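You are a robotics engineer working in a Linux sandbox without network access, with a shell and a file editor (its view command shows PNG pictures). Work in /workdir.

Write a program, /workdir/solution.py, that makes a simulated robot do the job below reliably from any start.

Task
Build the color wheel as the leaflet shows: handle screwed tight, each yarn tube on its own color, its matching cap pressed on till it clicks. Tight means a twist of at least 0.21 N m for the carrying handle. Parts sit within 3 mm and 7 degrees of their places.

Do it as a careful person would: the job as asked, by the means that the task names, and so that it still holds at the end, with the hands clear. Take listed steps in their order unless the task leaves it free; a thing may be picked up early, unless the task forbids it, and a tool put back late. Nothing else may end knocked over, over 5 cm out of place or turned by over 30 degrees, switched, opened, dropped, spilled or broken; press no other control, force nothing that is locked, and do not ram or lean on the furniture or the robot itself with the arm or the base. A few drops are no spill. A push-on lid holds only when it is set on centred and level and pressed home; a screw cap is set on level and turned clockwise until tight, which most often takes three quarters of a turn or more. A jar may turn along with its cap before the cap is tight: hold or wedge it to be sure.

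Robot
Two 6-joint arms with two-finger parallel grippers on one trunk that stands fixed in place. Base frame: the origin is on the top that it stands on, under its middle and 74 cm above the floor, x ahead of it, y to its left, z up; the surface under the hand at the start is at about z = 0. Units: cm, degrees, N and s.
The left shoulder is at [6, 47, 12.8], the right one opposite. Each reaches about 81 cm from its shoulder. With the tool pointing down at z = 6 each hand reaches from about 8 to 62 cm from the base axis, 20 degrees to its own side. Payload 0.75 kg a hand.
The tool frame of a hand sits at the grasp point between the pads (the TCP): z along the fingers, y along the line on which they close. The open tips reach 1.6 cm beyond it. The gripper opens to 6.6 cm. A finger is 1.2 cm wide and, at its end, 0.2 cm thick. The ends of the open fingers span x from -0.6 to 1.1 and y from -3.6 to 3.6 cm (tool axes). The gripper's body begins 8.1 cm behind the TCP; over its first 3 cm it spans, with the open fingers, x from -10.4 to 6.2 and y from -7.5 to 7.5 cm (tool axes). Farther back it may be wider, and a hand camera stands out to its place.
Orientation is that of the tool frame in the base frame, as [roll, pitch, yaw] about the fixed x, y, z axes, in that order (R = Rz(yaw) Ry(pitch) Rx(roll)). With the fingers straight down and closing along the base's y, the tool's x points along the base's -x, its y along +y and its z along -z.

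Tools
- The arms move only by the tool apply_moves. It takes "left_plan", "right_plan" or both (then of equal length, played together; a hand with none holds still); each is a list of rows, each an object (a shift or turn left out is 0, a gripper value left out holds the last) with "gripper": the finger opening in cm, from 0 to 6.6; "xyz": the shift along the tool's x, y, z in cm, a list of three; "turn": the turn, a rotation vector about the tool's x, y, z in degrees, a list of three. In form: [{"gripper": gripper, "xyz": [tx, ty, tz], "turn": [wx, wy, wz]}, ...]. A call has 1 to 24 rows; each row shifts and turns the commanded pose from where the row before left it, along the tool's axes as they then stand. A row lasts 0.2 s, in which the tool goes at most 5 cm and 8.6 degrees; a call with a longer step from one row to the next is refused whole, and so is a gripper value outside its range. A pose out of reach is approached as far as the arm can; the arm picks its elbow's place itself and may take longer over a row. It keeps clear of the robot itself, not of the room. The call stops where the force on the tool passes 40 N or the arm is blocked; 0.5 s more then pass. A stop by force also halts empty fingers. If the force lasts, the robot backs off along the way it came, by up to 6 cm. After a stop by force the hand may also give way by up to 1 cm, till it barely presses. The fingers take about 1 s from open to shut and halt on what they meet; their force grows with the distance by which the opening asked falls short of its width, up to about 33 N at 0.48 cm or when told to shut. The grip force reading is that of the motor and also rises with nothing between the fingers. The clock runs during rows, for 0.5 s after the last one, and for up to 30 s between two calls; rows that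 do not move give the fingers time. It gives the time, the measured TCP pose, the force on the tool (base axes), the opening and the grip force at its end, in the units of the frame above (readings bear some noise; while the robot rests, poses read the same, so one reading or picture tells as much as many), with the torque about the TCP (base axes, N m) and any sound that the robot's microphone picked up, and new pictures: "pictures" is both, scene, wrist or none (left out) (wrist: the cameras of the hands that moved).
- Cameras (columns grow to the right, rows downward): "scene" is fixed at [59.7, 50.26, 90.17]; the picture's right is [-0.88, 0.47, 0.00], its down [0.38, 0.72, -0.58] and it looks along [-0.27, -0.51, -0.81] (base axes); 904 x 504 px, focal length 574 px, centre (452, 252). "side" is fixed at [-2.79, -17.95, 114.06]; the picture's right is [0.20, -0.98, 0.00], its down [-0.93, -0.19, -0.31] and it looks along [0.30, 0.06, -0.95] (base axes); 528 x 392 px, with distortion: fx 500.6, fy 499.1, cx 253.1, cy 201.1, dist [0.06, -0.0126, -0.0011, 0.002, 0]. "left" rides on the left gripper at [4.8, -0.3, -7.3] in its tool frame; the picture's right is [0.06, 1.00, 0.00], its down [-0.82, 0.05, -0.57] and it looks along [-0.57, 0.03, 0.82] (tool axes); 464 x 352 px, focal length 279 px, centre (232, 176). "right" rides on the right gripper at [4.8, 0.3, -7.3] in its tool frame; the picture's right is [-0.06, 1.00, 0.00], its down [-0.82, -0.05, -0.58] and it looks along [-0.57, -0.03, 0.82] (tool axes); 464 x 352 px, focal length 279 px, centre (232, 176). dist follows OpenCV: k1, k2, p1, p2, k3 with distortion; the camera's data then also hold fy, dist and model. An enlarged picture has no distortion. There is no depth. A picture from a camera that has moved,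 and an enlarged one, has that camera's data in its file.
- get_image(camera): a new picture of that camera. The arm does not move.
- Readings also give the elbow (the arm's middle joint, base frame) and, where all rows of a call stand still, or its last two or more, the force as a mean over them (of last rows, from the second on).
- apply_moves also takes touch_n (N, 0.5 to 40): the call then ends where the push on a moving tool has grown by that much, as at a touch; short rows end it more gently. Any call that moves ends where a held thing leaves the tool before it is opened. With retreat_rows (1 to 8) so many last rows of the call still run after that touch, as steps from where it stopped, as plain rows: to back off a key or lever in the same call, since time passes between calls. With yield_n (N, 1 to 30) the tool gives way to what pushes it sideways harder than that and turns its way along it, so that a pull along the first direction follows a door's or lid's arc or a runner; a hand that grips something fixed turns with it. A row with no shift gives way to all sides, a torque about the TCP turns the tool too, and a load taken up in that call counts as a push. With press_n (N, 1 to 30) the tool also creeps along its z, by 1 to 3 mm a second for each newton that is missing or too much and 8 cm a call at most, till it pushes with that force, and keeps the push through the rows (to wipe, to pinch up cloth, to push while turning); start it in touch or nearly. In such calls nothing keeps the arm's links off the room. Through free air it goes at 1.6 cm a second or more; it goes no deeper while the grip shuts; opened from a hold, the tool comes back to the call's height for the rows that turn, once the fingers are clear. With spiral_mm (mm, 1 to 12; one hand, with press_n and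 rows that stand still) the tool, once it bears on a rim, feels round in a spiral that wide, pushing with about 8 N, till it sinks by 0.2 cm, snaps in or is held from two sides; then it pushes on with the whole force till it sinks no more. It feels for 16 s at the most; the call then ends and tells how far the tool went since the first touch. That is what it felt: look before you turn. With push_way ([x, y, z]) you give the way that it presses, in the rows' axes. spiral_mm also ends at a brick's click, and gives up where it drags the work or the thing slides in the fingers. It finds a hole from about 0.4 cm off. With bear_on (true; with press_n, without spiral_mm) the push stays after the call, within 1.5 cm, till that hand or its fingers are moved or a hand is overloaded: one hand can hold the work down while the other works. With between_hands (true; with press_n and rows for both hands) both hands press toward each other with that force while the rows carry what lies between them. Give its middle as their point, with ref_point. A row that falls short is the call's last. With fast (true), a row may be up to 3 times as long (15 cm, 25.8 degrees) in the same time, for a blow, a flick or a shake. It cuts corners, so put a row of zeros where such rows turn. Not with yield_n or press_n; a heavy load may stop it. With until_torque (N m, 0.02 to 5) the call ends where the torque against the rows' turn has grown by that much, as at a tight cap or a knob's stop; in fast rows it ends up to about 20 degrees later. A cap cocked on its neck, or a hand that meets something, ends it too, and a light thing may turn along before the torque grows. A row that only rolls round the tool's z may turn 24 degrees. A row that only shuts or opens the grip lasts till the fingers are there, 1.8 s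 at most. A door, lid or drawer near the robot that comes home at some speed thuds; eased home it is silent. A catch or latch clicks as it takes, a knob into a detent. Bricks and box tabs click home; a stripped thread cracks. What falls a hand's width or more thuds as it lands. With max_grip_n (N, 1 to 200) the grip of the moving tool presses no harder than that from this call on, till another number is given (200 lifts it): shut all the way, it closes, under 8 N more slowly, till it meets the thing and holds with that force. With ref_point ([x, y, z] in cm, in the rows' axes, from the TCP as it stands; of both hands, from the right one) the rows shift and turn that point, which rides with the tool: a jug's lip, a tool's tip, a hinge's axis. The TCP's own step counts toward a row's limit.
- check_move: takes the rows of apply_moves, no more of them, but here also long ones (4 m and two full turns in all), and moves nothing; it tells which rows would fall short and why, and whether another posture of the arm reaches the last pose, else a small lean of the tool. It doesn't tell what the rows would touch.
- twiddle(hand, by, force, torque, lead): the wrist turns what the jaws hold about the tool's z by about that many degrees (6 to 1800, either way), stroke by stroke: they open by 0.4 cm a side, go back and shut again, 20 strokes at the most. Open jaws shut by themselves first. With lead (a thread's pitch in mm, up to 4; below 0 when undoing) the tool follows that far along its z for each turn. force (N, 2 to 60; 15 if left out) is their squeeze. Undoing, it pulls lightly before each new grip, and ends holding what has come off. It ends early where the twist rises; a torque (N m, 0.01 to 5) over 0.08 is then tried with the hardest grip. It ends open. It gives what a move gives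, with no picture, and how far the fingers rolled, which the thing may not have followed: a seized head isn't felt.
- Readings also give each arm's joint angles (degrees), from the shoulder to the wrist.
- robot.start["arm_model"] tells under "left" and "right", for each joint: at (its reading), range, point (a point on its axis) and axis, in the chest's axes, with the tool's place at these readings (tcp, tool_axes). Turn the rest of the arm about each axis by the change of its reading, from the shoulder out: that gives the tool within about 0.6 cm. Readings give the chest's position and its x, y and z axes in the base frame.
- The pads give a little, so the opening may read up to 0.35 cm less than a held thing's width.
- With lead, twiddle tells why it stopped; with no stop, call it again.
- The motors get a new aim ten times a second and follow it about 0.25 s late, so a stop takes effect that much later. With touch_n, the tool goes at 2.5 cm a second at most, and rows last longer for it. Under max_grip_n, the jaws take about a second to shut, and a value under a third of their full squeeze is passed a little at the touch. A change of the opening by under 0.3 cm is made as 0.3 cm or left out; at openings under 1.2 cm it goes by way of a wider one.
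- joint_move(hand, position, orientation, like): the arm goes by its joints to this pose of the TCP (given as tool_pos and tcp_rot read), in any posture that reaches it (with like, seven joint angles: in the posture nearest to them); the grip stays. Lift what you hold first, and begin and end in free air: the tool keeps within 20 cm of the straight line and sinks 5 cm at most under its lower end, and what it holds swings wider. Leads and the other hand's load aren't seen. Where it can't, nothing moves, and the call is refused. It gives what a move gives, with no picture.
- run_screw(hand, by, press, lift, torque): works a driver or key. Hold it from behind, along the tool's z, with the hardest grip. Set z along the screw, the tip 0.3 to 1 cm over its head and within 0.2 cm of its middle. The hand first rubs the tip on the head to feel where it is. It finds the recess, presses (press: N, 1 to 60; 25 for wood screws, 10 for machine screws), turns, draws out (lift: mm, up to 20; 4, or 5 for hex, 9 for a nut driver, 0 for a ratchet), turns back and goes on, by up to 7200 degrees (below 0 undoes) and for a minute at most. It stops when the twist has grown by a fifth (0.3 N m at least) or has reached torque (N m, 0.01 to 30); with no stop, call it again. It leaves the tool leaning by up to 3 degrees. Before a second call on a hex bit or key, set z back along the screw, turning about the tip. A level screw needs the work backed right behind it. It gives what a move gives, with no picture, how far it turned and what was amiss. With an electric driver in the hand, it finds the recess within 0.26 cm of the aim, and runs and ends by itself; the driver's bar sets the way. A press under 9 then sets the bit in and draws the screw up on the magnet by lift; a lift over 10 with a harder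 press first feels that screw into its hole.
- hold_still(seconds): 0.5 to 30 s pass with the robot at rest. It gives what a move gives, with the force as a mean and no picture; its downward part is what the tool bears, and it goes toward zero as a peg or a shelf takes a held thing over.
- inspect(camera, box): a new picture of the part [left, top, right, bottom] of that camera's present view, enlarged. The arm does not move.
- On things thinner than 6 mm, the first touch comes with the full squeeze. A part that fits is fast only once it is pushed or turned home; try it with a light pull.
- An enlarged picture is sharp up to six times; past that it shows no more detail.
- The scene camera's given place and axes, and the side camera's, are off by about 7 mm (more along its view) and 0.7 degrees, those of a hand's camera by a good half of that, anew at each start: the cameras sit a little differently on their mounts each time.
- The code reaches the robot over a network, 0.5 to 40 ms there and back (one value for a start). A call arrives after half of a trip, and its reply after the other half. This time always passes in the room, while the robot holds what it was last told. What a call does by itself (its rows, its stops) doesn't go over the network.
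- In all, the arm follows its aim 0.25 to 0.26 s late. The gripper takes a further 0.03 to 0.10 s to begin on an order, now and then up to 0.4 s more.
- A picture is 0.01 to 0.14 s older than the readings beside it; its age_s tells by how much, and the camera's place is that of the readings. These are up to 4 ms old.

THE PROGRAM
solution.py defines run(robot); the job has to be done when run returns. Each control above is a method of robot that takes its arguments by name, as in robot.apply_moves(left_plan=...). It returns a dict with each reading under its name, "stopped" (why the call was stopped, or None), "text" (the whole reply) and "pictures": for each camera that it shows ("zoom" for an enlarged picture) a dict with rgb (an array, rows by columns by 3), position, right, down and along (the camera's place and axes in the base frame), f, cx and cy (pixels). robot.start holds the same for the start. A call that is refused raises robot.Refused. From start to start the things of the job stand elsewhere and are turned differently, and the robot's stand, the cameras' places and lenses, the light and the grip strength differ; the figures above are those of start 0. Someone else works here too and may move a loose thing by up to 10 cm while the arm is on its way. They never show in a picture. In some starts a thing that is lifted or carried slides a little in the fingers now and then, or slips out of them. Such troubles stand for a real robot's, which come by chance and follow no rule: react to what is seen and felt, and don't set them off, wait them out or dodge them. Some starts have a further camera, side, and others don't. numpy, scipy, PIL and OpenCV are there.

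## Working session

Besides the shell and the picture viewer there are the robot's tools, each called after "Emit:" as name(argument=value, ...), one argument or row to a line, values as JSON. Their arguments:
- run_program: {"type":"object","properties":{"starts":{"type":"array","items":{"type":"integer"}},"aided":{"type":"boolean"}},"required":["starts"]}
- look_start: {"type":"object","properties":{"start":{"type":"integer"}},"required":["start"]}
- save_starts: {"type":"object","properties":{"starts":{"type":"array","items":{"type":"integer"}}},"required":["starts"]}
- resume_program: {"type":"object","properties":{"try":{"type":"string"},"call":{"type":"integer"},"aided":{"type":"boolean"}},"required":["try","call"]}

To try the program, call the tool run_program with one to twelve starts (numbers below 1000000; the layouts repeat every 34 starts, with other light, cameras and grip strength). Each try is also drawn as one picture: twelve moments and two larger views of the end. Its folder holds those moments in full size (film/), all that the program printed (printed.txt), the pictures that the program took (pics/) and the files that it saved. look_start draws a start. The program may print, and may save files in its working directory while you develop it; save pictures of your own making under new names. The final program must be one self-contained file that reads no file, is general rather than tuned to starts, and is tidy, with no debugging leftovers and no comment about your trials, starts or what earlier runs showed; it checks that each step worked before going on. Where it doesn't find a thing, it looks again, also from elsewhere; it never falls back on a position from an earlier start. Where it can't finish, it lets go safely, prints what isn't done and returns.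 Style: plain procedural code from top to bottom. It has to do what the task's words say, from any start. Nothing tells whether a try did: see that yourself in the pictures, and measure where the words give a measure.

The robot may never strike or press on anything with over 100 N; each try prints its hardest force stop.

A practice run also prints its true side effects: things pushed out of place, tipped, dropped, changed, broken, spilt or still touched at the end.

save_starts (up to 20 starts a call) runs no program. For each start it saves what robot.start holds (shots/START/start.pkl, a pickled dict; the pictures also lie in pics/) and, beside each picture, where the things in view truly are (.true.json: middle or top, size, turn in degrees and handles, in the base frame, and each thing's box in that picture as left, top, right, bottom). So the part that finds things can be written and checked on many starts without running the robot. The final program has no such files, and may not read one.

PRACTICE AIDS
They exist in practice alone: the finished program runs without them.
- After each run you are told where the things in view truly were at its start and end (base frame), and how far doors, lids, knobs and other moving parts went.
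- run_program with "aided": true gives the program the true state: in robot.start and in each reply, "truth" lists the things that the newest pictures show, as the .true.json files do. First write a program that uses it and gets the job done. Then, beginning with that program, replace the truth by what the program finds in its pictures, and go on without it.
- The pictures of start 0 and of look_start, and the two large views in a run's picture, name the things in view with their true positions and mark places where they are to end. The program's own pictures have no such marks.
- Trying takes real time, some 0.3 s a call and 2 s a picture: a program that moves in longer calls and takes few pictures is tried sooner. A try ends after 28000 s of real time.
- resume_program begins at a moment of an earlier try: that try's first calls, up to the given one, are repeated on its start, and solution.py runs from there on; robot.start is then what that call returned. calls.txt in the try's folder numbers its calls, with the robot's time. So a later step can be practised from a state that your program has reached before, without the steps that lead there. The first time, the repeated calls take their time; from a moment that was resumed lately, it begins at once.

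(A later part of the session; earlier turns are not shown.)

```bash
cd /workdir; mkdir -p dev view; cat > dev/common.py <<'E'
import pickle, json, glob, numpy as np, cv2
def load(s):
    return pickle.load(open(f'/workdir/shots/{s}/start.pkl','rb'))
def truth(s):
    t={}
    for f in glob.glob(f'/workdir/shots/{s}/pics/*.true.json'):
        for x in json.load(open(f))['things']: t[x['name']]=x
    return t
def save(name,rgb):
    cv2.imwrite('/workdir/view/'+name, cv2.cvtColor(np.ascontiguousarray(rgb),cv2.COLOR_RGB2BGR))
def sheet(ims,cols):
    h=max(i.shape[0] for i in ims); w=max(i.shape[1] for i in ims)
    rows=(len(ims)+cols-1)//cols
    o=np.zeros((rows*h,cols*w,3),np.uint8)
    for k,i in enumerate(ims):
        o[k//cols*h:k//cols*h+i.shape[0],k%cols*w:k%cols*w+i.shape[1]]=i
    return o
E
cd dev; python3 -c "
from common import *
for s in range(34):
    d=load(s); t=truth(s)
    print(s,list(d['pictures']),d['pictures']['scene']['position'],d['pictures']['scene']['f'],d['left_tool_pos'],d['right_tool_pos'],d['chest position'])
    for n in ['color wheel base','long spacer','tube guide plate','carrying handle']:
        x=t.get(n); print('    ',n,x and (x['centre'],x['size'],x['yaw'],x['tilt']))
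    print('     odd:',[(n,x['centre'],x['tilt']) for n,x in t.items() if ('tube' in n and 'guide' not in n) and x['tilt']>1], len(t))
for k in range(0,34,6):
    ims=[]
    for s in range(k,min(34,k+6)):
        im=load(s)['pictures']['scene']['rgb'].copy(); cv2.putText(im,str(s),(10,30),0,1,(255,0,0),2); ims.append(im)
    save(f'scenes{k}.png',sheet(ims,2))
"
```

```text
0 ['scene', 'right', 'left', 'side'] [59.7  50.26 90.17] 574.4 [32.64, 13.44, 23.37] [32.72, -13.13, 27.07] [0.0, 0.0, 12.78]
     color wheel base ([25.8, -11.4, 4.3], [21.0, 21.0, 8.5], -7.0, 0)
     long spacer ([33.2, -29.0, 2.9], [3.0, 3.0, 4.2], 154.0, 0)
     tube guide plate ([39.0, -49.4, 2.3], [18.8, 16.3, 2.0], -179.0, 5)
     carrying handle ([45.3, -33.0, 2.3], [3.2, 3.2, 6.6], -119.0, 87)
     odd: [('red yarn tube', [44.0, 0.8, 1.2], 90), ('blue tube cap', [22.6, 34.6, 1.4], 26)] 16
1 ['scene', 'right', 'left', 'side'] [50.39 54.24 92.88] 518.3 [28.25, 21.36, 29.26] [28.4, -4.44, 26.87] [-0.01, -0.0, 12.79]
     color wheel base ([34.6, 1.4, 4.3], [21.0, 21.0, 8.5], -83.0, 0)
     long spacer ([45.3, -29.0, 2.9], [3.0, 3.0, 4.2], -16.0, 0)
     tube guide plate ([23.0, -28.4, 2.1], [18.8, 16.3, 2.0], 120.0, 5)
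     carrying handle ([39.6, -28.2, 2.3], [3.2, 3.2, 6.6], 79.0, 87)
     odd: [('orange yarn tube', [50.4, 20.6, 3.9], 50), ('green tube cap', [21.6, 44.8, 1.3], 22)] 16
2 ['scene', 'right', 'left', 'side'] [ 51.02 136.82 104.85] 692.4 [30.68, 17.56, 23.44] [31.92, -15.01, 23.52] [0.02, 0.02, 12.81]
     color wheel base ([29.3, -10.2, 4.3], [21.0, 21.0, 8.5], 77.0, 0)
     long spacer ([23.4, -41.4, 2.9], [3.0, 3.0, 4.2], -167.0, 0)
     tube guide plate ([38.7, -37.8, 2.4], [18.8, 16.3, 2.0], 92.0, 4)
     carrying handle ([18.9, -34.5, 1.8], [3.2, 3.2, 6.6], 128.0, 94)
     odd: [('green yarn tube', [33.7, 1.4, 1.9], 82), ('blue yarn tube', [52.9, 23.7, 1.3], 90), ('yellow tube cap', [24.1, 5.6, 1.5], 31), ('green tube cap', [18.9, 32.3, 1.3], 21)] 16
3 ['scene', 'right', 'left', 'side'] [-41.33 -96.95  94.83] 692.4 [30.56, 17.81, 23.45] [32.81, -12.88, 23.39] [-0.02, 0.02, 12.8]
     color wheel base ([20.5, -16.2, 4.3], [21.0, 21.0, 8.5], -108.0, 0)
     long spacer ([30.0, -29.9, 1.5], [3.0, 3.0, 4.2], -176.0, 90)
     tube guide plate ([28.6, -49.7, 2.5], [18.8, 16.3, 2.0], 92.0, 5)
     carrying handle ([44.5, -36.8, 2.3], [3.2, 3.2, 6.6], 44.0, 87)
     odd: [('orange yarn tube', [52.6, 24.9, 1.2], 90), ('yellow yarn tube', [52.4, 9.5, 1.2], 90)] 16
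4 ['scene', 'right', 'left', 'side'] [-14.74 -41.24  96.25] 566.6 [36.68, 34.88, 30.06] [39.46, -47.02, 20.22] [-0.01, 0.01, 12.81]
     color wheel base ([34.2, 1.8, 4.3], [21.0, 21.0, 8.5], -91.0, 0)
     long spacer ([33.3, -22.2, 2.9], [3.0, 3.0, 4.2], -34.0, 0)
     tube guide plate ([23.0, -35.8, 2.1], [18.8, 16.3, 2.0], 9.0, 5)
     carrying handle ([44.2, -36.3, 2.3], [3.2, 3.2, 6.6], -150.0, 87)
     odd: [('purple tube cap', [46.1, 42.3, 1.4], 26)] 16
5 ['scene', 'right', 'left', 'side'] [-10.26 -66.51 127.34] 675.2 [31.14, 46.24, 31.65] [39.49, -46.98, 20.25] [-0.0, 0.01, 12.81]
     color wheel base ([32.1, 9.5, 4.3], [21.0, 21.0, 8.5], -95.0, 0)
     long spacer ([22.1, -4.6, 1.5], [3.0, 3.0, 4.2], 0.0, 90)
     tube guide plate ([23.9, -28.3, 2.2], [18.8, 16.3, 2.0], -137.0, 5)
     carrying handle ([35.0, -12.6, 2.3], [3.2, 3.2, 6.6], -24.0, 87)
     odd: [('red yarn tube', [26.3, 58.9, 1.2], 90), ('green yarn tube', [17.9, 20.4, 1.3], 90), ('purple yarn tube', [53.4, 38.0, 1.2], 90), ('orange tube cap', [19.2, 34.5, 1.3], 23)] 16
6 ['scene', 'right', 'left', 'side'] [-15.09 -71.54 124.78] 692.4 [32.29, 26.72, 28.55] [28.57, -3.14, 23.29] [-0.0, -0.0, 12.83]
     color wheel base ([24.8, -6.1, 4.3], [21.0, 21.0, 8.5], -6.0, 0)
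     long spacer ([21.8, -25.6, 2.9], [3.0, 3.0, 4.2], -21.0, 0)
     tube guide plate ([27.1, -42.5, 2.4], [18.8, 16.3, 2.0], -66.0, 5)
     carrying handle ([31.2, -25.5, 2.3], [3.2, 3.2, 6.6], -128.0, 87)
     odd: [('green yarn tube', [51.9, 19.7, 1.2], 90), ('green tube cap', [20.3, 38.7, 1.3], 24), ('blue tube cap', [37.0, 10.4, 1.3], 25)] 16
7 ['scene', 'right', 'left', 'side'] [-43.63 -94.91  82.2 ] 692.4 [33.49, 25.09, 26.46] [39.57, -47.15, 25.81] [-0.0, 0.01, 12.81]
     color wheel base ([27.2, -10.5, 4.3], [21.0, 21.0, 8.5], 36.0, 0)
     long spacer ([22.1, -35.0, 2.9], [3.0, 3.0, 4.2], -109.0, 0)
     tube guide plate ([37.9, -38.7, 2.6], [18.8, 16.3, 2.0], -176.0, 5)
     carrying handle ([20.4, -43.2, 2.2], [3.2, 3.2, 6.6], 161.0, 85)
     odd: [('orange yarn tube', [52.1, 18.3, 1.2], 90), ('green yarn tube', [14.4, 24.7, 1.2], 90), ('blue yarn tube', [53.1, 32.6, 1.2], 90), ('red tube cap', [18.8, 13.3, 1.3], 20), ('orange tube cap', [20.2, 34.4, 1.2], 19)] 16
8 ['scene', 'right', 'left', 'side'] [-27.83 -53.44 127.08] 692.4 [31.85, 35.47, 29.28] [39.48, -47.05, 20.22] [-0.0, 0.0, 12.8]
     color wheel base ([34.4, 7.4, 4.3], [21.0, 21.0, 8.5], -19.0, 0)
     long spacer ([46.4, -12.3, 2.9], [3.0, 3.0, 4.2], -73.0, 0)
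     tube guide plate ([19.7, -23.0, 1.8], [18.8, 16.3, 2.0], 158.0, 0)
     carrying handle ([45.1, -27.3, 2.3], [3.2, 3.2, 6.6], -124.0, 87)
     odd: [('red tube cap', [18.7, 26.2, 1.2], 17)] 16
9 ['scene', 'right', 'left', 'side'] [62.18 47.46 98.12] 450.6 [30.86, 28.31, 33.05] [34.87, -4.28, 23.26] [0.01, -0.01, 12.79]
     color wheel base ([25.3, -1.2, 4.3], [21.0, 21.0, 8.5], -163.0, 0)
     long spacer ([31.4, -15.4, 1.5], [3.0, 3.0, 4.2], -179.0, 90)
     tube guide plate ([37.5, -40.0, 2.6], [18.8, 16.3, 2.0], 77.0, 5)
     carrying handle ([23.2, -37.9, 2.3], [3.2, 3.2, 6.6], 118.0, 87)
     odd: [('orange tube cap', [19.7, 42.9, 1.3], 23), ('blue tube cap', [46.6, 44.1, 1.2], 19)] 16
10 ['scene', 'right', 'left', 'side'] [-24.   -70.94 123.32] 692.4 [32.95, 25.81, 27.52] [34.37, -7.28, 23.3] [0.0, 0.02, 12.79]
     color wheel base ([23.1, -4.3, 4.3], [21.0, 21.0, 8.5], 95.0, 0)
     long spacer ([27.0, -44.8, 2.9], [3.0, 3.0, 4.2], -9.0, 0)
     tube guide plate ([40.8, -41.7, 2.3], [18.8, 16.3, 2.0], -1.0, 5)
     carrying handle ([37.1, -23.9, 2.0], [3.2, 3.2, 6.6], 54.0, 77)
     odd: [('green yarn tube', [50.3, 19.0, 4.3], 42), ('blue yarn tube', [52.9, 36.6, 1.3], 90), ('green tube cap', [19.3, 17.7, 1.4], 29)] 16
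11 ['scene', 'right', 'left', 'side'] [ -66.86 -103.98  131.99] 692.4 [32.6, 13.65, 27.16] [32.79, -12.72, 23.33] [-0.0, 0.01, 12.81]
     color wheel base ([34.1, -10.6, 4.3], [21.0, 21.0, 8.5], -103.0, 0)
     long spacer ([26.6, -25.2, 1.5], [3.0, 3.0, 4.2], 176.0, 90)
     tube guide plate ([34.6, -48.2, 2.6], [18.8, 16.3, 2.0], -88.0, 0)
     carrying handle ([35.9, -31.1, 2.3], [3.2, 3.2, 6.6], -117.0, 87)
     odd: [('yellow yarn tube', [47.5, 40.4, 1.2], 90), ('green yarn tube', [35.9, 1.0, 2.0], 80), ('green tube cap', [22.0, 34.5, 1.4], 28)] 16
12 ['scene', 'right', 'left', 'side'] [ 49.36  71.1  130.07] 653.4 [32.94, 12.75, 23.44] [31.43, -16.22, 28.75] [-0.0, 0.01, 12.81]
     color wheel base ([21.9, -12.4, 4.3], [21.0, 21.0, 8.5], 0.0, 0)
     long spacer ([48.2, -25.3, 1.5], [3.0, 3.0, 4.2], -40.0, 90)
     tube guide plate ([33.4, -47.9, 2.6], [18.8, 16.3, 2.0], -71.0, 0)
     carrying handle ([40.9, -33.1, 2.3], [3.2, 3.2, 6.6], 10.0, 87)
     odd: [('yellow yarn tube', [46.8, 40.0, 1.3], 90), ('blue yarn tube', [28.5, 39.5, 1.2], 90), ('orange tube cap', [37.6, 34.8, 1.3], 23), ('blue tube cap', [19.4, 13.5, 1.4], 31)] 16
13 ['scene', 'right', 'left', 'side'] [ 46.23 121.84 135.78] 692.4 [31.49, 16.07, 23.36] [34.54, -6.48, 23.17] [-0.0, -0.02, 12.8]
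     color wheel base ([30.7, -7.8, 4.3], [21.0, 21.0, 8.5], -96.0, 0)
     long spacer ([38.7, -30.8, 2.9], [3.0, 3.0, 4.2], -171.0, 0)
     tube guide plate ([36.6, -44.7, 2.6], [18.8, 16.3, 2.0], 162.0, 0)
     carrying handle ([32.4, -27.6, 2.3], [3.2, 3.2, 6.6], 19.0, 87)
     odd: [('red yarn tube', [12.4, 6.1, 1.3], 90), ('orange yarn tube', [51.7, 17.5, 1.2], 90), ('blue yarn tube', [32.2, 5.4, 1.8], 82), ('red tube cap', [47.4, 34.1, 1.4], 26), ('orange tube cap', [32.7, 39.8, 1.3], 23), ('green tube cap', [19.1, 36.8, 1.3], 24), ('blue tube cap', [46.9, 10.2, 1.2], 17)] 16
14 ['scene', 'right', 'left', 'side'] [-28.88 -65.98  71.75] 636.8 [26.96, 35.62, 28.12] [39.48, -47.0, 20.19] [0.02, 0.01, 12.8]
     color wheel base ([20.8, 9.3, 4.3], [21.0, 21.0, 8.5], 102.0, 0)
     long spacer ([21.9, -4.6, 1.5], [3.0, 3.0, 4.2], 174.0, 90)
     tube guide plate ([23.5, -28.5, 2.1], [18.8, 16.3, 2.0], 29.0, 5)
     carrying handle ([41.0, -21.0, 2.3], [3.2, 3.2, 6.6], 66.0, 87)
     odd: [('yellow yarn tube', [35.9, 21.0, 1.3], 90), ('blue yarn tube', [39.3, 59.2, 1.3], 90)] 16
15 ['scene', 'right', 'left', 'side'] [ 59.68 -65.87  97.3 ] 462.5 [31.6, 15.84, 23.52] [27.17, -9.53, 27.29] [-0.01, 0.0, 12.79]
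     color wheel base ([26.7, -11.0, 4.3], [21.0, 21.0, 8.5], -166.0, 0)
     long spacer ([26.7, -51.6, 2.9], [3.0, 3.0, 4.2], 117.0, 0)
     tube guide plate ([41.0, -50.6, 2.4], [18.8, 16.3, 2.0], 174.0, 5)
     carrying handle ([39.5, -33.8, 2.3], [3.2, 3.2, 6.6], 42.0, 86)
     odd: [('orange yarn tube', [43.2, 0.0, 1.2], 90), ('red tube cap', [18.9, 11.5, 1.3], 21), ('purple tube cap', [47.4, 29.9, 1.4], 28)] 16
16 ['scene', 'right', 'left', 'side'] [ 22.14 -94.09  75.29] 512.3 [32.23, 14.57, 28.33] [32.16, -14.42, 23.45] [-0.0, 0.02, 12.8]
     color wheel base ([26.9, -10.1, 4.3], [21.0, 21.0, 8.5], -19.0, 0)
     long spacer ([30.1, -32.9, 2.9], [3.0, 3.0, 4.2], -124.0, 0)
     tube guide plate ([34.7, -49.2, 2.6], [18.8, 16.3, 2.0], -33.0, 0)
     carrying handle ([36.8, -29.7, 2.3], [3.2, 3.2, 6.6], -103.0, 87)
     odd: [('red yarn tube', [50.6, 12.5, 4.3], 41), ('red tube cap', [42.8, 34.5, 1.4], 28), ('green tube cap', [20.5, 34.0, 1.3], 23)] 16
17 ['scene', 'right', 'left', 'side'] [-19.77 -72.02 130.49] 692.4 [33.43, 25.15, 23.44] [34.53, -6.55, 23.2] [-0.02, 0.02, 12.82]
     color wheel base ([31.4, -6.5, 4.3], [21.0, 21.0, 8.5], -104.0, 0)
     long spacer ([26.4, -24.2, 2.9], [3.0, 3.0, 4.2], -48.0, 0)
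     tube guide plate ([30.5, -45.0, 2.6], [18.8, 16.3, 2.0], 166.0, 0)
     carrying handle ([26.9, -31.6, 2.3], [3.2, 3.2, 6.6], 101.0, 87)
     odd: [('red yarn tube', [31.4, 44.0, 1.2], 90), ('orange yarn tube', [47.3, 4.6, 1.3], 90), ('green yarn tube', [45.0, 45.6, 1.2], 90), ('green tube cap', [40.0, 10.1, 1.3], 21), ('purple tube cap', [30.8, 10.0, 1.3], 20)] 16
18 ['scene', 'right', 'left', 'side'] [61.09 49.63 84.14] 567.4 [30.97, 17.13, 28.57] [33.74, -9.88, 23.33] [0.0, 0.01, 12.8]
     color wheel base ([28.3, -11.6, 4.3], [21.0, 21.0, 8.5], 180.0, 0)
     long spacer ([41.9, -34.8, 2.9], [3.0, 3.0, 4.2], -85.0, 0)
     tube guide plate ([26.8, -50.6, 2.5], [18.8, 16.3, 2.0], -84.0, 5)
     carrying handle ([43.8, -42.1, 2.3], [3.2, 3.2, 6.6], 101.0, 87)
     odd: [('orange yarn tube', [13.7, 8.0, 1.2], 90), ('orange tube cap', [45.3, 5.2, 1.3], 23), ('yellow tube cap', [47.8, 21.4, 1.3], 20), ('green tube cap', [19.6, 34.3, 1.2], 18), ('blue tube cap', [36.4, 5.3, 1.3], 24)] 16
19 ['scene', 'right', 'left', 'side'] [ 33.97 -93.96  69.75] 526.5 [31.13, 16.8, 27.69] [27.11, -9.66, 27.12] [0.02, 0.01, 12.81]
     color wheel base ([33.5, -11.6, 4.3], [21.0, 21.0, 8.5], -92.0, 0)
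     long spacer ([45.7, -33.0, 2.9], [3.0, 3.0, 4.2], 81.0, 0)
     tube guide plate ([27.0, -48.2, 2.4], [18.8, 16.3, 2.0], 11.0, 5)
     carrying handle ([35.8, -28.4, 2.2], [3.2, 3.2, 6.6], -15.0, 85)
     odd: [('red yarn tube', [49.2, 0.8, 1.3], 90), ('blue yarn tube', [34.9, 0.3, 2.0], 81), ('yellow tube cap', [20.0, 32.8, 1.3], 24)] 16
20 ['scene', 'right', 'left', 'side'] [-35.76 -81.9  109.3 ] 692.4 [29.36, 19.85, 29.97] [34.42, -7.21, 23.31] [-0.01, 0.0, 12.79]
     color wheel base ([28.4, -11.8, 4.3], [21.0, 21.0, 8.5], 90.0, 0)
     long spacer ([45.0, -39.1, 2.9], [3.0, 3.0, 4.2], -66.0, 0)
     tube guide plate ([33.9, -43.9, 2.6], [18.8, 16.3, 2.0], -87.0, 0)
     carrying handle ([20.3, -37.6, 2.2], [3.2, 3.2, 6.6], -90.0, 84)
     odd: [('yellow yarn tube', [24.3, 40.5, 1.2], 90), ('green yarn tube', [51.6, 18.5, 1.2], 90), ('blue yarn tube', [12.5, 10.0, 1.2], 90), ('purple yarn tube', [45.2, 1.2, 1.2], 90), ('red tube cap', [31.0, 5.1, 1.3], 21), ('yellow tube cap', [31.4, 34.5, 1.4], 31), ('blue tube cap', [18.9, 34.8, 1.2], 17)] 16
21 ['scene', 'right', 'left', 'side'] [ 61.23  91.2  109.95] 692.4 [30.55, 17.8, 23.51] [33.16, -11.74, 23.39] [0.0, 0.0, 12.8]
     color wheel base ([26.2, -9.2, 4.3], [21.0, 21.0, 8.5], -81.0, 0)
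     long spacer ([26.0, -26.6, 1.5], [3.0, 3.0, 4.2], 4.0, 90)
     tube guide plate ([35.6, -48.9, 2.6], [18.8, 16.3, 2.0], 75.0, 0)
     carrying handle ([34.7, -29.8, 2.2], [3.2, 3.2, 6.6], 150.0, 85)
     odd: [('green yarn tube', [28.0, 41.1, 1.2], 90), ('purple yarn tube', [38.5, 40.3, 1.2], 90), ('yellow tube cap', [47.8, 14.6, 1.3], 20), ('green tube cap', [18.9, 33.6, 1.2], 18)] 16
22 ['scene', 'right', 'left', 'side'] [ -7.02 -60.72  99.28] 587.8 [35.69, 21.67, 23.44] [34.15, -8.46, 23.35] [-0.02, 0.01, 12.8]
     color wheel base ([27.7, -13.5, 4.3], [21.0, 21.0, 8.5], -2.0, 0)
     long spacer ([21.5, -29.8, 2.9], [3.0, 3.0, 4.2], 171.0, 0)
     tube guide plate ([36.1, -49.4, 2.6], [18.8, 16.3, 2.0], -80.0, 0)
     carrying handle ([31.2, -33.4, 2.3], [3.2, 3.2, 6.6], 83.0, 87)
     odd: [('red yarn tube', [21.0, 0.4, 1.3], 90), ('yellow yarn tube', [49.0, 40.2, 1.2], 90), ('green yarn tube', [51.7, 33.6, 1.3], 90), ('blue yarn tube', [33.2, -0.5, 1.7], 84)] 16
23 ['scene', 'right', 'left', 'side'] [ 59.66 108.13  88.62] 692.4 [31.49, 32.59, 29.0] [34.62, -5.9, 23.27] [0.01, 0.01, 12.82]
     color wheel base ([29.2, -2.4, 4.3], [21.0, 21.0, 8.5], 17.0, 0)
     long spacer ([41.8, -24.9, 2.9], [3.0, 3.0, 4.2], 122.0, 0)
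     tube guide plate ([24.8, -38.7, 2.1], [18.8, 16.3, 2.0], 50.0, 5)
     carrying handle ([42.2, -37.7, 2.3], [3.2, 3.2, 6.6], -177.0, 87)
     odd: [('yellow yarn tube', [53.6, 42.8, 1.2], 90), ('red tube cap', [24.5, 15.4, 1.4], 25)] 16
24 ['scene', 'right', 'left', 'side'] [-27.51 -73.74 128.83] 692.4 [28.84, 20.7, 31.08] [28.68, -2.08, 25.97] [-0.01, 0.0, 12.82]
     color wheel base ([32.8, -8.2, 4.3], [21.0, 21.0, 8.5], 97.0, 0)
     long spacer ([16.3, -24.7, 1.5], [3.0, 3.0, 4.2], -91.0, 90)
     tube guide plate ([40.4, -43.9, 2.3], [18.8, 16.3, 2.0], -23.0, 5)
     carrying handle ([45.7, -24.2, 2.2], [3.2, 3.2, 6.6], 7.0, 85)
     odd: [('orange yarn tube', [13.8, 13.7, 1.3], 90), ('blue yarn tube', [29.1, 43.8, 1.3], 90)] 16
25 ['scene', 'right', 'left', 'side'] [-50.8  -61.77 109.18] 692.4 [30.24, 39.93, 26.81] [39.46, -46.94, 20.25] [0.0, -0.0, 12.81]
     color wheel base ([23.6, 6.3, 4.3], [21.0, 21.0, 8.5], 179.0, 0)
     long spacer ([21.9, -27.7, 2.9], [3.0, 3.0, 4.2], -100.0, 0)
     tube guide plate ([32.6, -33.1, 2.6], [18.8, 16.3, 2.0], -95.0, 0)
     carrying handle ([30.5, -19.8, 2.3], [3.2, 3.2, 6.6], -126.0, 87)
     odd: [('purple yarn tube', [24.1, 53.9, 1.3], 90), ('red tube cap', [47.6, 30.6, 1.3], 24)] 16
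26 ['scene', 'right', 'left', 'side'] [-17.39 -85.66 126.59] 692.4 [29.95, 18.87, 27.21] [27.73, -7.62, 28.2] [-0.01, -0.01, 12.78]
     color wheel base ([35.5, -12.2, 4.3], [21.0, 21.0, 8.5], -169.0, 0)
     long spacer ([21.5, -44.6, 2.9], [3.0, 3.0, 4.2], -129.0, 0)
     tube guide plate ([39.7, -49.4, 2.4], [18.8, 16.3, 2.0], 162.0, 5)
     carrying handle ([31.5, -33.1, 2.3], [3.2, 3.2, 6.6], -105.0, 87)
     odd: [('orange yarn tube', [36.4, 0.4, 1.9], 82), ('red tube cap', [27.1, 5.0, 1.3], 21)] 16
27 ['scene', 'right', 'left', 'side'] [-39.84 -95.93  98.59] 692.4 [33.24, 25.33, 26.15] [28.64, -2.54, 23.27] [0.01, 0.01, 12.8]
     color wheel base ([30.7, -6.8, 4.3], [21.0, 21.0, 8.5], 88.0, 0)
     long spacer ([19.4, -24.9, 2.9], [3.0, 3.0, 4.2], 122.0, 0)
     tube guide plate ([33.0, -44.9, 2.6], [18.8, 16.3, 2.0], 25.0, 0)
     carrying handle ([44.9, -26.1, 2.2], [3.2, 3.2, 6.6], -40.0, 85)
     odd: [('green yarn tube', [27.6, 6.1, 1.8], 82), ('blue yarn tube', [34.2, 4.6, 2.0], 80)] 16
28 ['scene', 'right', 'left', 'side'] [61.53 57.5  79.76] 522.4 [31.48, 16.17, 23.34] [33.52, -10.61, 23.23] [0.02, 0.01, 12.8]
     color wheel base ([31.4, -9.8, 4.3], [21.0, 21.0, 8.5], -93.0, 0)
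     long spacer ([31.9, -23.9, 1.5], [3.0, 3.0, 4.2], -175.0, 90)
     tube guide plate ([37.5, -47.4, 2.6], [18.8, 16.3, 2.0], 11.0, 0)
     carrying handle ([22.1, -28.9, 2.2], [3.2, 3.2, 6.6], -6.0, 85)
     odd: [('red yarn tube', [50.0, 7.6, 4.3], 43), ('purple yarn tube', [52.9, 19.8, 1.2], 90), ('purple tube cap', [18.8, 19.3, 1.3], 20)] 16
29 ['scene', 'right', 'left', 'side'] [ 48.78  91.05 112.51] 692.4 [32.37, 14.01, 26.67] [32.32, -13.93, 23.46] [0.0, 0.02, 12.81]
     color wheel base ([33.4, -10.7, 4.3], [21.0, 21.0, 8.5], 1.0, 0)
     long spacer ([31.9, -29.6, 2.9], [3.0, 3.0, 4.2], 20.0, 0)
     tube guide plate ([31.3, -47.1, 2.6], [18.8, 16.3, 2.0], 146.0, 0)
     carrying handle ([44.3, -29.0, 2.2], [3.2, 3.2, 6.6], -22.0, 87)
     odd: [('red yarn tube', [12.6, 22.1, 1.2], 90), ('orange yarn tube', [42.2, 39.9, 1.2], 90), ('purple tube cap', [31.4, 5.2, 1.3], 24)] 16
30 ['scene', 'right', 'left', 'side'] [-13.31 -86.72 114.92] 692.4 [31.15, 16.79, 23.49] [26.43, -11.52, 28.43] [-0.01, 0.01, 12.81]
     color wheel base ([32.0, -14.6, 4.3], [21.0, 21.0, 8.5], -5.0, 0)
     long spacer ([20.9, -33.2, 2.9], [3.0, 3.0, 4.2], 44.0, 0)
     tube guide plate ([27.7, -48.5, 2.4], [18.8, 16.3, 2.0], -1.0, 5)
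     carrying handle ([49.3, -37.7, 1.5], [3.2, 3.2, 6.6], 23.0, 87)
     odd: [('orange yarn tube', [52.5, 19.2, 1.2], 90), ('yellow yarn tube', [24.2, -4.0, 1.3], 90), ('green yarn tube', [13.0, 24.5, 1.2], 90), ('blue tube cap', [47.8, 25.0, 1.3], 20)] 16
31 ['scene', 'right', 'left', 'side'] [-17.6   38.29 102.61] 608.4 [36.78, 35.26, 29.85] [39.47, -46.98, 20.23] [0.02, 0.01, 12.81]
     color wheel base ([19.5, -7.1, 4.3], [21.0, 21.0, 8.5], -166.0, 0)
     long spacer ([27.2, -39.4, 2.9], [3.0, 3.0, 4.2], 115.0, 0)
     tube guide plate ([39.5, -44.7, 2.5], [18.8, 16.3, 2.0], -94.0, 5)
     carrying handle ([45.3, -27.3, 2.3], [3.2, 3.2, 6.6], -88.0, 87)
     odd: [('red yarn tube', [31.0, 44.2, 1.2], 90), ('green yarn tube', [32.3, 5.8, 1.3], 90), ('blue yarn tube', [15.0, 30.3, 1.3], 90), ('purple yarn tube', [53.6, 37.2, 1.3], 90), ('yellow tube cap', [38.0, 39.7, 1.3], 24)] 16
32 ['scene', 'right', 'left', 'side'] [59.01 55.52 94.85] 546.1 [29.03, 20.34, 29.82] [34.55, -6.6, 23.22] [0.01, -0.0, 12.81]
     color wheel base ([31.8, -5.1, 4.3], [21.0, 21.0, 8.5], -89.0, 0)
     long spacer ([21.2, -29.2, 2.9], [3.0, 3.0, 4.2], -124.0, 0)
     tube guide plate ([29.3, -46.0, 2.6], [18.8, 16.3, 2.0], 178.0, 0)
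     carrying handle ([39.1, -24.9, 2.2], [3.2, 3.2, 6.6], 71.0, 85)
     odd: [('blue yarn tube', [34.5, 45.5, 1.2], 90), ('green tube cap', [35.5, 10.0, 1.3], 21), ('blue tube cap', [18.9, 35.6, 1.3], 21)] 16
33 ['scene', 'right', 'left', 'side'] [ -6.21 -50.08  96.14] 551.5 [28.2, 31.08, 32.23] [39.45, -46.84, 20.19] [-0.02, -0.01, 12.79]
     color wheel base ([33.9, 7.6, 4.3], [21.0, 21.0, 8.5], 10.0, 0)
     long spacer ([46.5, -21.1, 2.9], [3.0, 3.0, 4.2], 13.0, 0)
     tube guide plate ([24.7, -29.4, 2.2], [18.8, 16.3, 2.0], -82.0, 5)
     carrying handle ([46.3, -12.7, 2.2], [3.2, 3.2, 6.6], -26.0, 85)
     odd: [('purple tube cap', [47.9, 36.1, 1.2], 20)] 16
```

View /workdir/view/scenes0.png

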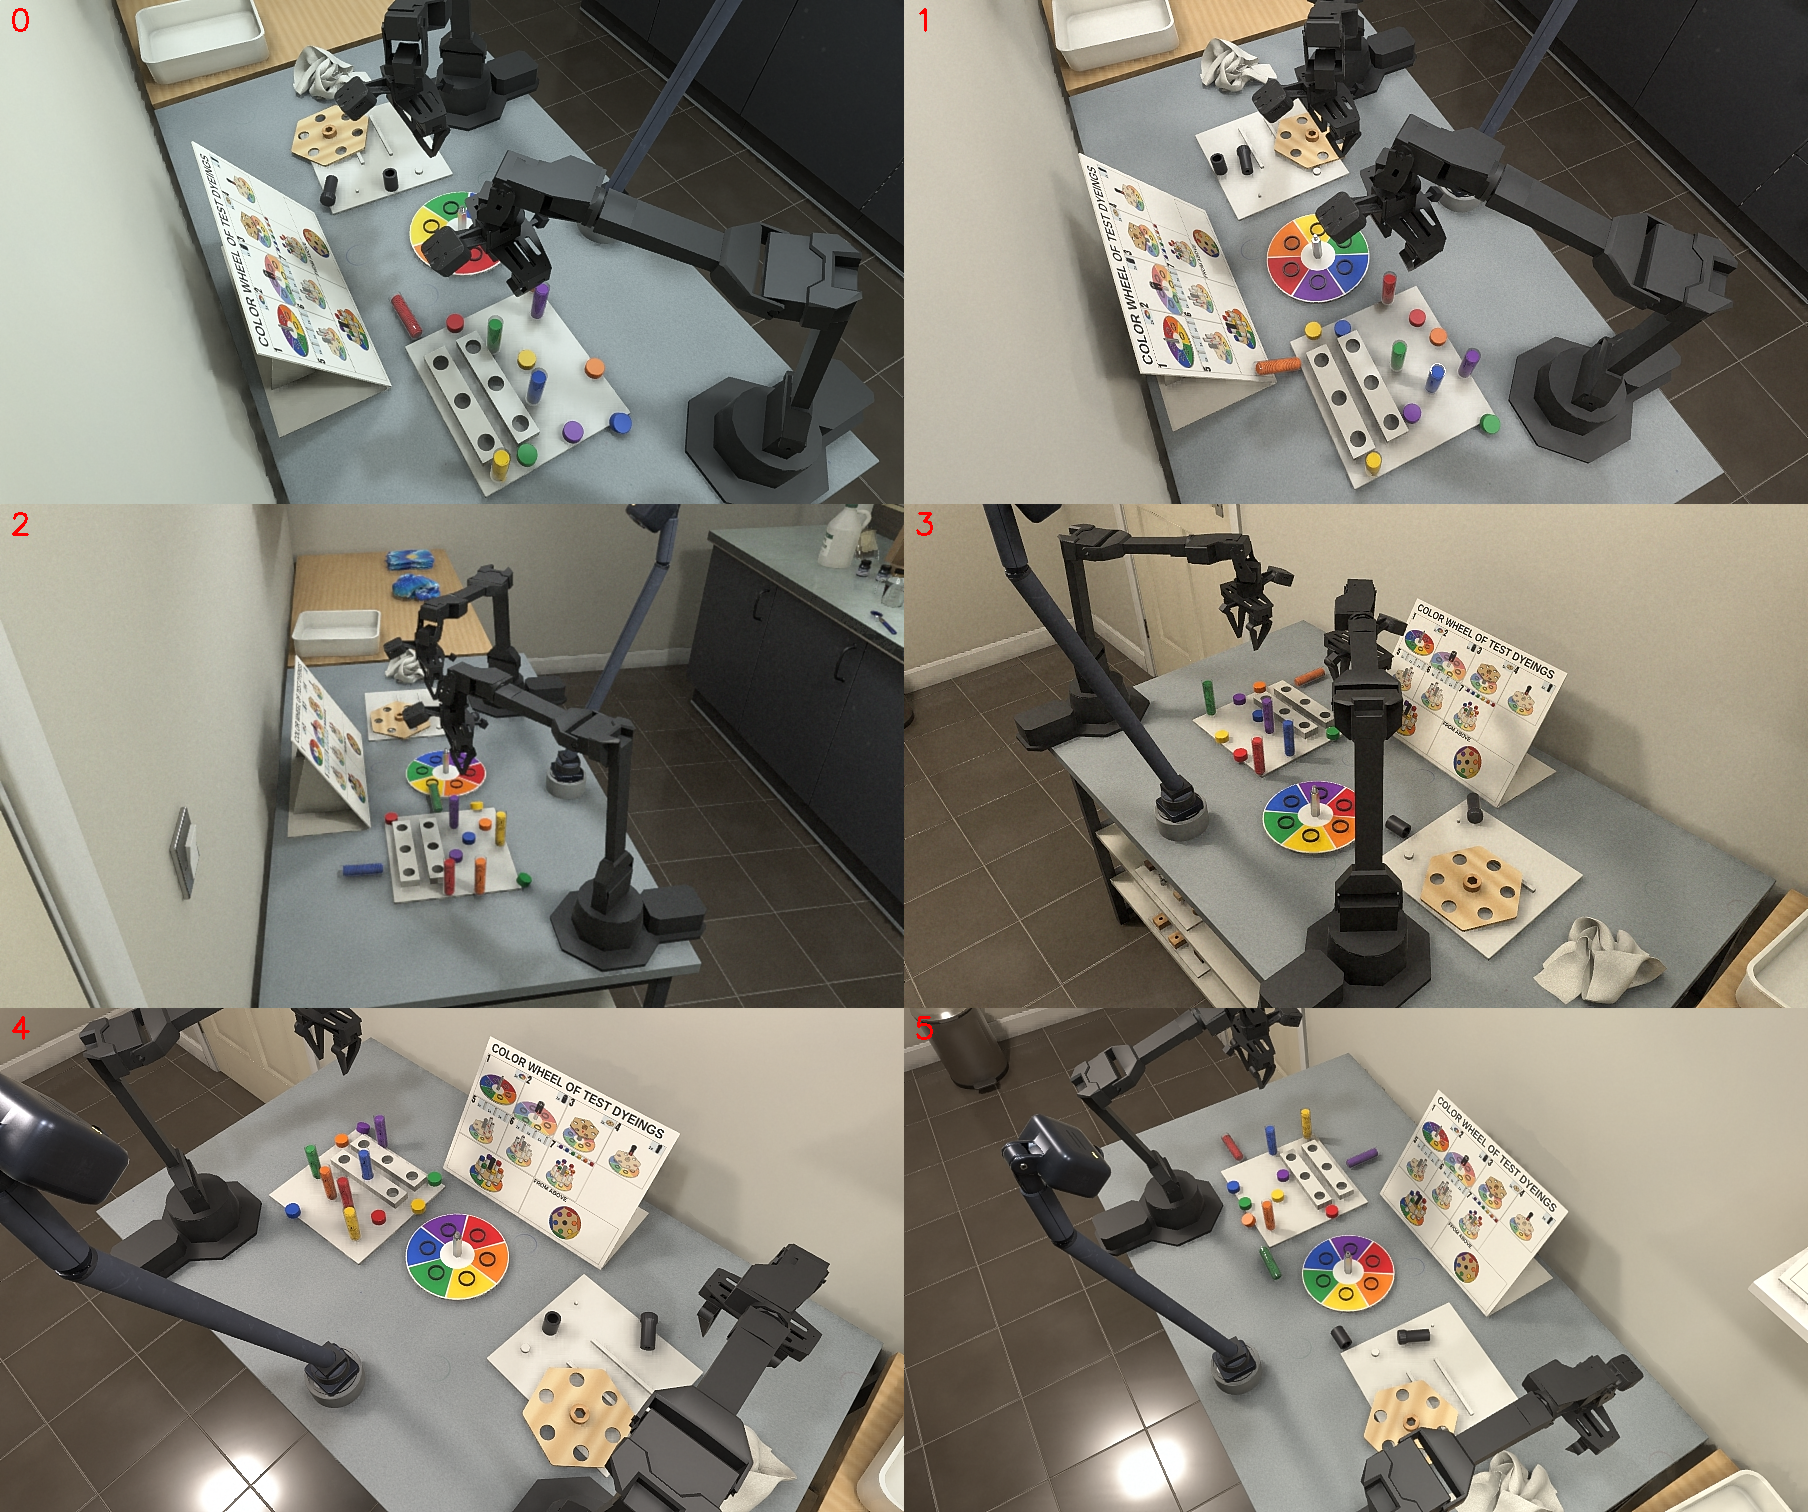

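View /workdir/view/scenes6.png

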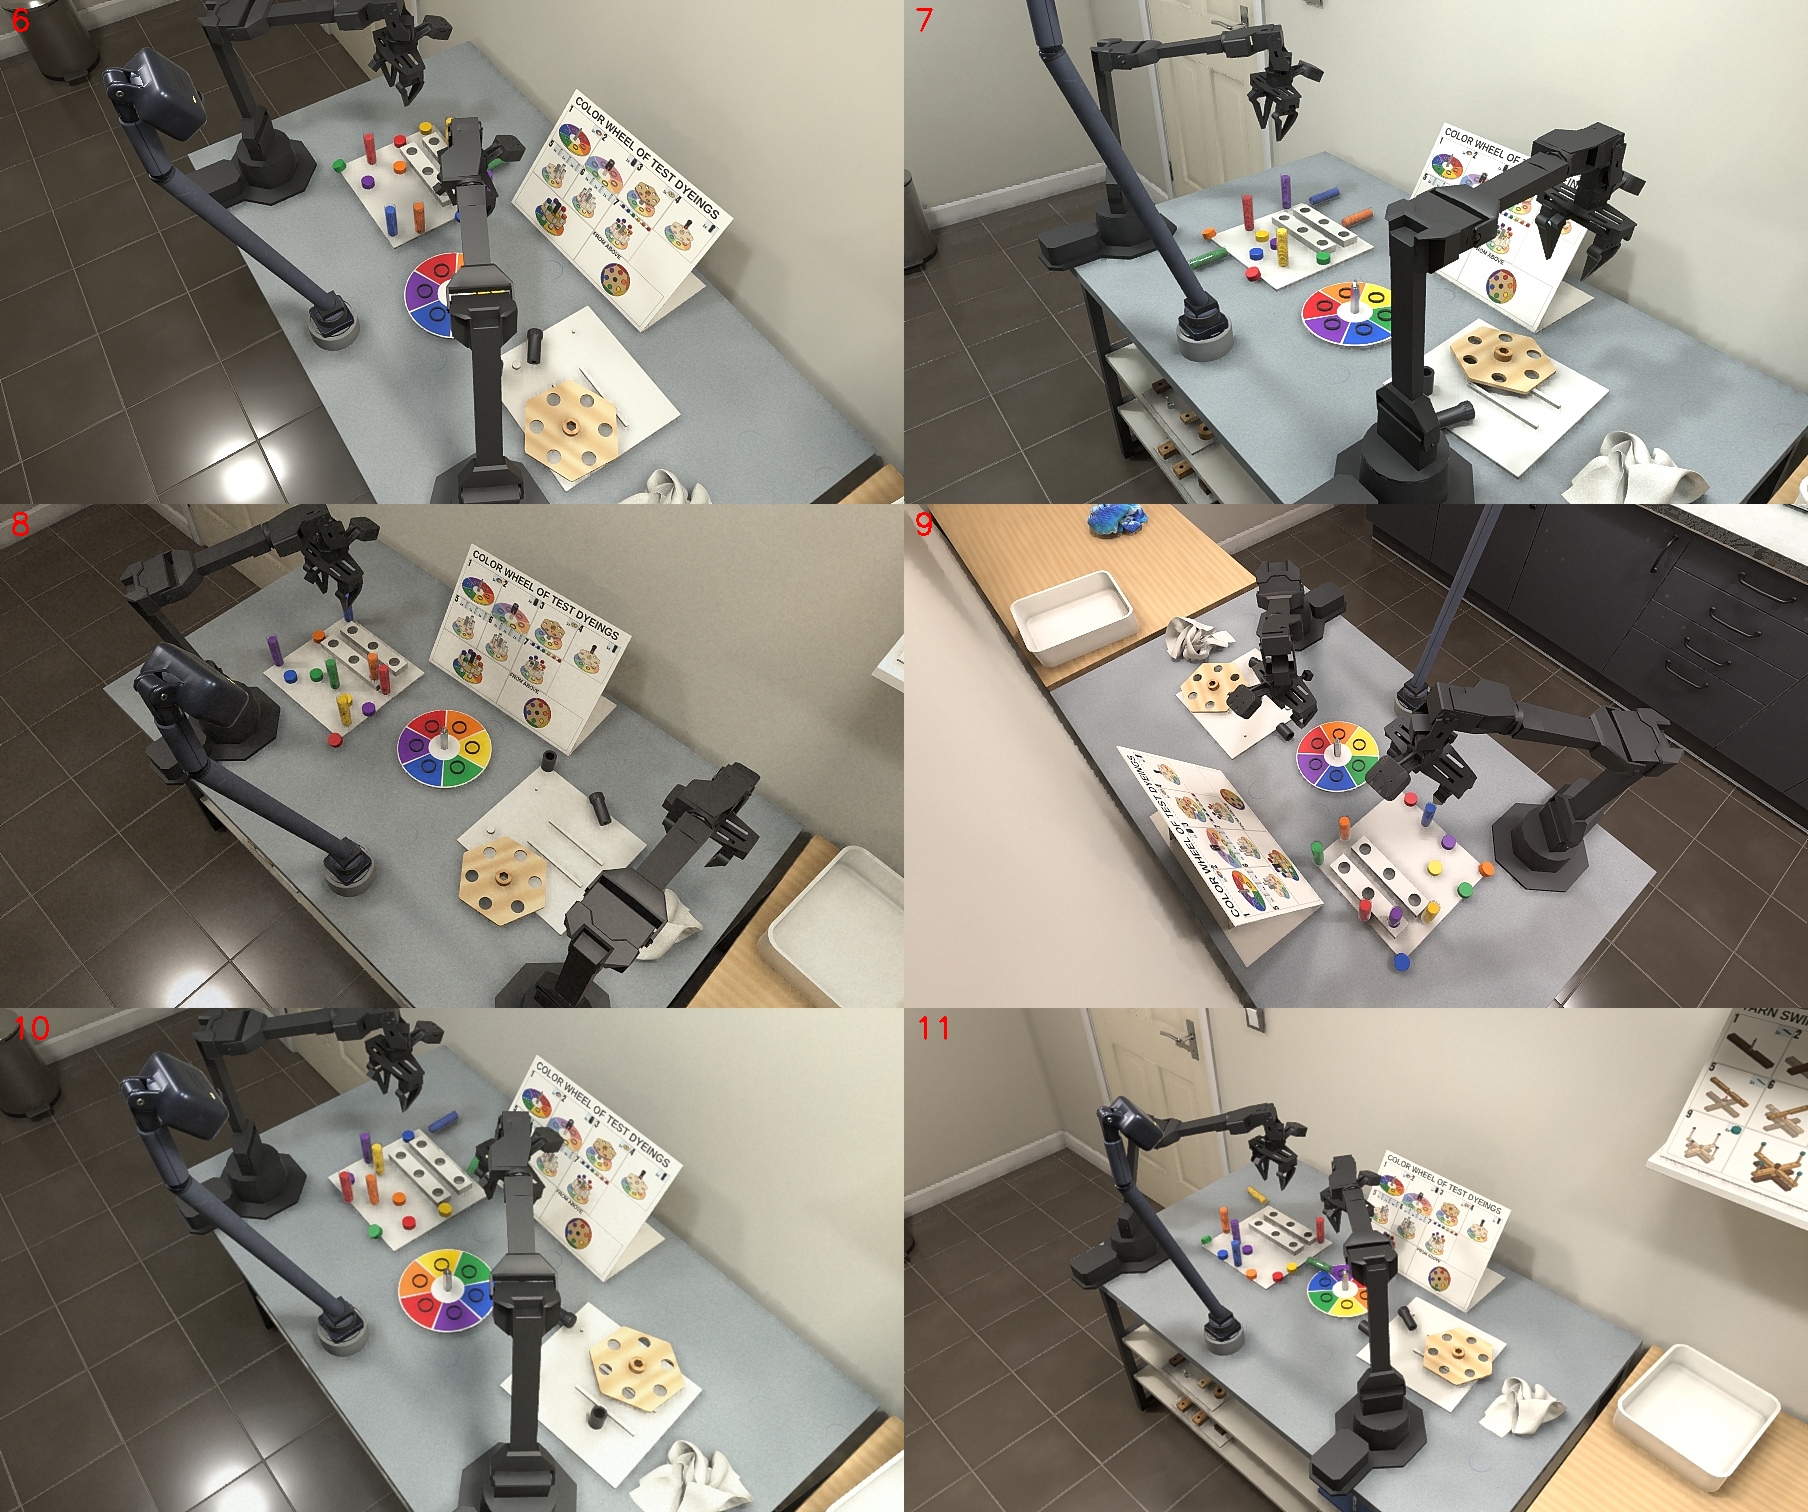

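```bash
cd /workdir; cat > solution.py <<'E'
import numpy as np, cv2
def sv(n,r,c='zoom'):
    p=r['pictures'][c]
    print(n,{k:(v if k!='rgb' else v.shape) for k,v in p.items()})
    cv2.imwrite(n+'.png',p['rgb'][:,:,::-1])
def run(robot):
    print([m for m in dir(robot) if not m.startswith('_')])
    r=robot.inspect(camera='scene',box=[430,20,700,280]); print(r.keys(), r['text']); sv('leaf',r)
    sv('leaf1',robot.inspect(camera='scene',box=[450,40,600,140]))
    sv('leaf2',robot.inspect(camera='scene',box=[550,80,700,190]))
    sv('leaf3',robot.inspect(camera='scene',box=[440,100,590,200]))
    sv('leaf4',robot.inspect(camera='scene',box=[440,140,600,250]))
    sv('base',robot.inspect(camera='scene',box=[390,195,530,300]))
    sv('plate',robot.inspect(camera='scene',box=[500,340,650,470]))
    sv('small',robot.inspect(camera='scene',box=[520,270,680,370]))
    sv('tubes',robot.inspect(camera='scene',box=[260,100,450,260]))
    sv('tubes2',robot.inspect(camera='scene',box=[280,120,400,240]))
E
```

```text
(no output)
```

Emit:
run_program(
  starts=[4],
  aided=true,
)

```text
start 4: the program ran to its end; ended at 0 s after 10 calls; force stops 0; side effects: none; picture: runs/003_start4/film.png
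truly, at the start (base frame, cm): color wheel base middle [34.2, 1.8, 4.3], turned -91.0 degrees; long spacer middle [33.3, -22.2, 2.9], turned -34.0 degrees; tube guide plate middle [23.0, -35.8, 2.1], turned 9.0 degrees; red yarn tube middle [27.7, 27.2, 5.6], turned -82.0 degrees; orange yarn tube middle [27.3, 32.1, 5.6], turned -105.0 degrees; yellow yarn tube middle [23.3, 20.3, 5.6], turned 142.0 degrees; green yarn tube middle [29.2, 38.9, 5.6], turned -119.0 degrees; blue yarn tube middle [35.9, 29.6, 5.6], turned -88.0 degrees; purple yarn tube middle [45.3, 34.8, 5.6], turned 18.0 degrees; carrying handle middle [44.2, -36.3, 2.3], turned -150.0 degrees; red tube cap middle [29.8, 20.1, 1.6], turned -150.0 degrees; orange tube cap middle [39.8, 42.7, 1.6], turned 149.0 degrees; yellow tube cap middle [37.6, 15.9, 1.6], turned -15.0 degrees; green tube cap middle [45.6, 18.6, 1.6], turned 110.0 degrees; blue tube cap middle [18.9, 35.0, 1.6], turned -55.0 degrees; purple tube cap middle [46.1, 42.3, 1.4], turned 132.0 degrees
truly, at the end (base frame, cm): color wheel base middle [34.2, 1.8, 4.3], turned -91.0 degrees; long spacer middle [33.3, -22.2, 2.9], turned -34.0 degrees; tube guide plate middle [23.0, -35.8, 2.1], turned 9.0 degrees; red yarn tube middle [27.7, 27.2, 5.6], turned -82.0 degrees; orange yarn tube middle [27.3, 32.1, 5.6], turned -105.0 degrees; yellow yarn tube middle [23.3, 20.3, 5.6], turned 142.0 degrees; green yarn tube middle [29.2, 38.9, 5.6], turned -119.0 degrees; blue yarn tube middle [35.9, 29.6, 5.6], turned -88.0 degrees; purple yarn tube middle [45.3, 34.8, 5.6], turned 18.0 degrees; carrying handle middle [44.2, -36.3, 2.3], turned -150.0 degrees; red tube cap middle [29.8, 20.1, 1.6], turned -150.0 degrees; orange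 tube cap middle [39.8, 42.7, 1.6], turned 149.0 degrees; yellow tube cap middle [37.6, 15.9, 1.6], turned -15.0 degrees; green tube cap middle [45.6, 18.6, 1.6], turned 110.0 degrees; blue tube cap middle [18.9, 35.0, 1.6], turned -55.0 degrees; purple tube cap middle [46.1, 42.3, 1.4], turned 132.0 degrees
5531]), 'along': array([ 0.413 ,  0.368 , -0.8331]), 'f': 1098.4, 'cx': 233.0, 'cy': 449.7, 'age_s': 0.108, 'rgb': (504, 904, 3)}
leaf1 {'position': array([-14.74, -41.24,  96.25]), 'right': array([ 0.6652, -0.7466,  0.    ]), 'down': array([-0.622 , -0.5542, -0.5531]), 'along': array([ 0.413 ,  0.368 , -0.8331]), 'f': 2855.8, 'cx': 84.1, 'cy': 1068.5, 'age_s': 0.071, 'rgb': (504, 904, 3)}
leaf2 {'position': array([-14.74, -41.24,  96.25]), 'right': array([ 0.6652, -0.7466,  0.    ]), 'down': array([-0.622 , -0.5542, -0.5531]), 'along': array([ 0.413 ,  0.368 , -0.8331]), 'f': 2596.2, 'cx': -340.7, 'cy': 788.1, 'age_s': 0.111, 'rgb': (504, 904, 3)}
leaf3 {'position': array([-14.74, -41.24,  96.25]), 'right': array([ 0.6652, -0.7466,  0.    ]), 'down': array([-0.622 , -0.5542, -0.5531]), 'along': array([ 0.413 ,  0.368 , -0.8331]), 'f': 2855.8, 'cx': 134.5, 'cy': 766.1, 'age_s': 0.075, 'rgb': (504, 904, 3)}
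leaf4 {'position': array([-14.74, -41.24,  96.25]), 'right': array([ 0.6652, -0.7466,  0.    ]), 'down': array([-0.622 , -0.5542, -0.5531]), 'along': array([ 0.413 ,  0.368 , -0.8331]), 'f': 2596.2, 'cx': 140.4, 'cy': 513.2, 'age_s': 0.105, 'rgb': (504, 904, 3)}
base {'position': array([-14.74, -41.24,  96.25]), 'right': array([ 0.6652, -0.7466,  0.    ]), 'down': array([-0.622 , -0.5542, -0.5531]), 'along': array([ 0.413 ,  0.368 , -0.8331]), 'f': 2719.8, 'cx': 413.6, 'cy': 273.6, 'age_s': 0.078, 'rgb': (504, 904, 3)}
plate {'position': array([-14.74, -41.24,  96.25]), 'right': array([ 0.6652, -0.7466,  0.    ]), 'down': array([-0.622 , -0.5542, -0.5531]), 'along': array([ 0.413 ,  0.368 , -0.8331]), 'f': 2196.8, 'cx': -24.9, 'cy': -341.2, 'age_s': 0.118, 'rgb': (504, 904, 3)}
small {'position': array([-14.74, -41.24,  96.25]), 'right': array([ 0.6652, -0.7466,  0.    ]), 'down': array([-0.622 , -0.5542, -0.5531]), 'along': array([ 0.413 ,  0.368 , -0.8331]), 'f': 2855.8, 'cx': -293.9, 'cy': -90.7, 'age_s': 0.101, 'rgb': (504, 904, 3)}
tubes {'position': array([-14.74, -41.24,  96.25]), 'right': array([ 0.6652, -0.7466,  0.    ]), 'down': array([-0.622 , -0.5542, -0.5531]), 'along': array([ 0.413 ,  0.368 , -0.8331]), 'f': 1784.9, 'cx': 757.5, 'cy': 478.8, 'age_s': 0.064, 'rgb': (504, 904, 3)}
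tubes2 {'position': array([-14.74, -41.24,  96.25]), 'right': array([ 0.6652, -0.7466,  0.    ]), 'down': array([-0.622 , -0.5542, -0.5531]), 'along': array([ 0.413 ,  0.368 , -0.8331]), 'f': 2379.8, 'cx': 922.4, 'cy': 554.4, 'age_s': 0.104, 'rgb': (504, 904, 3)}
```

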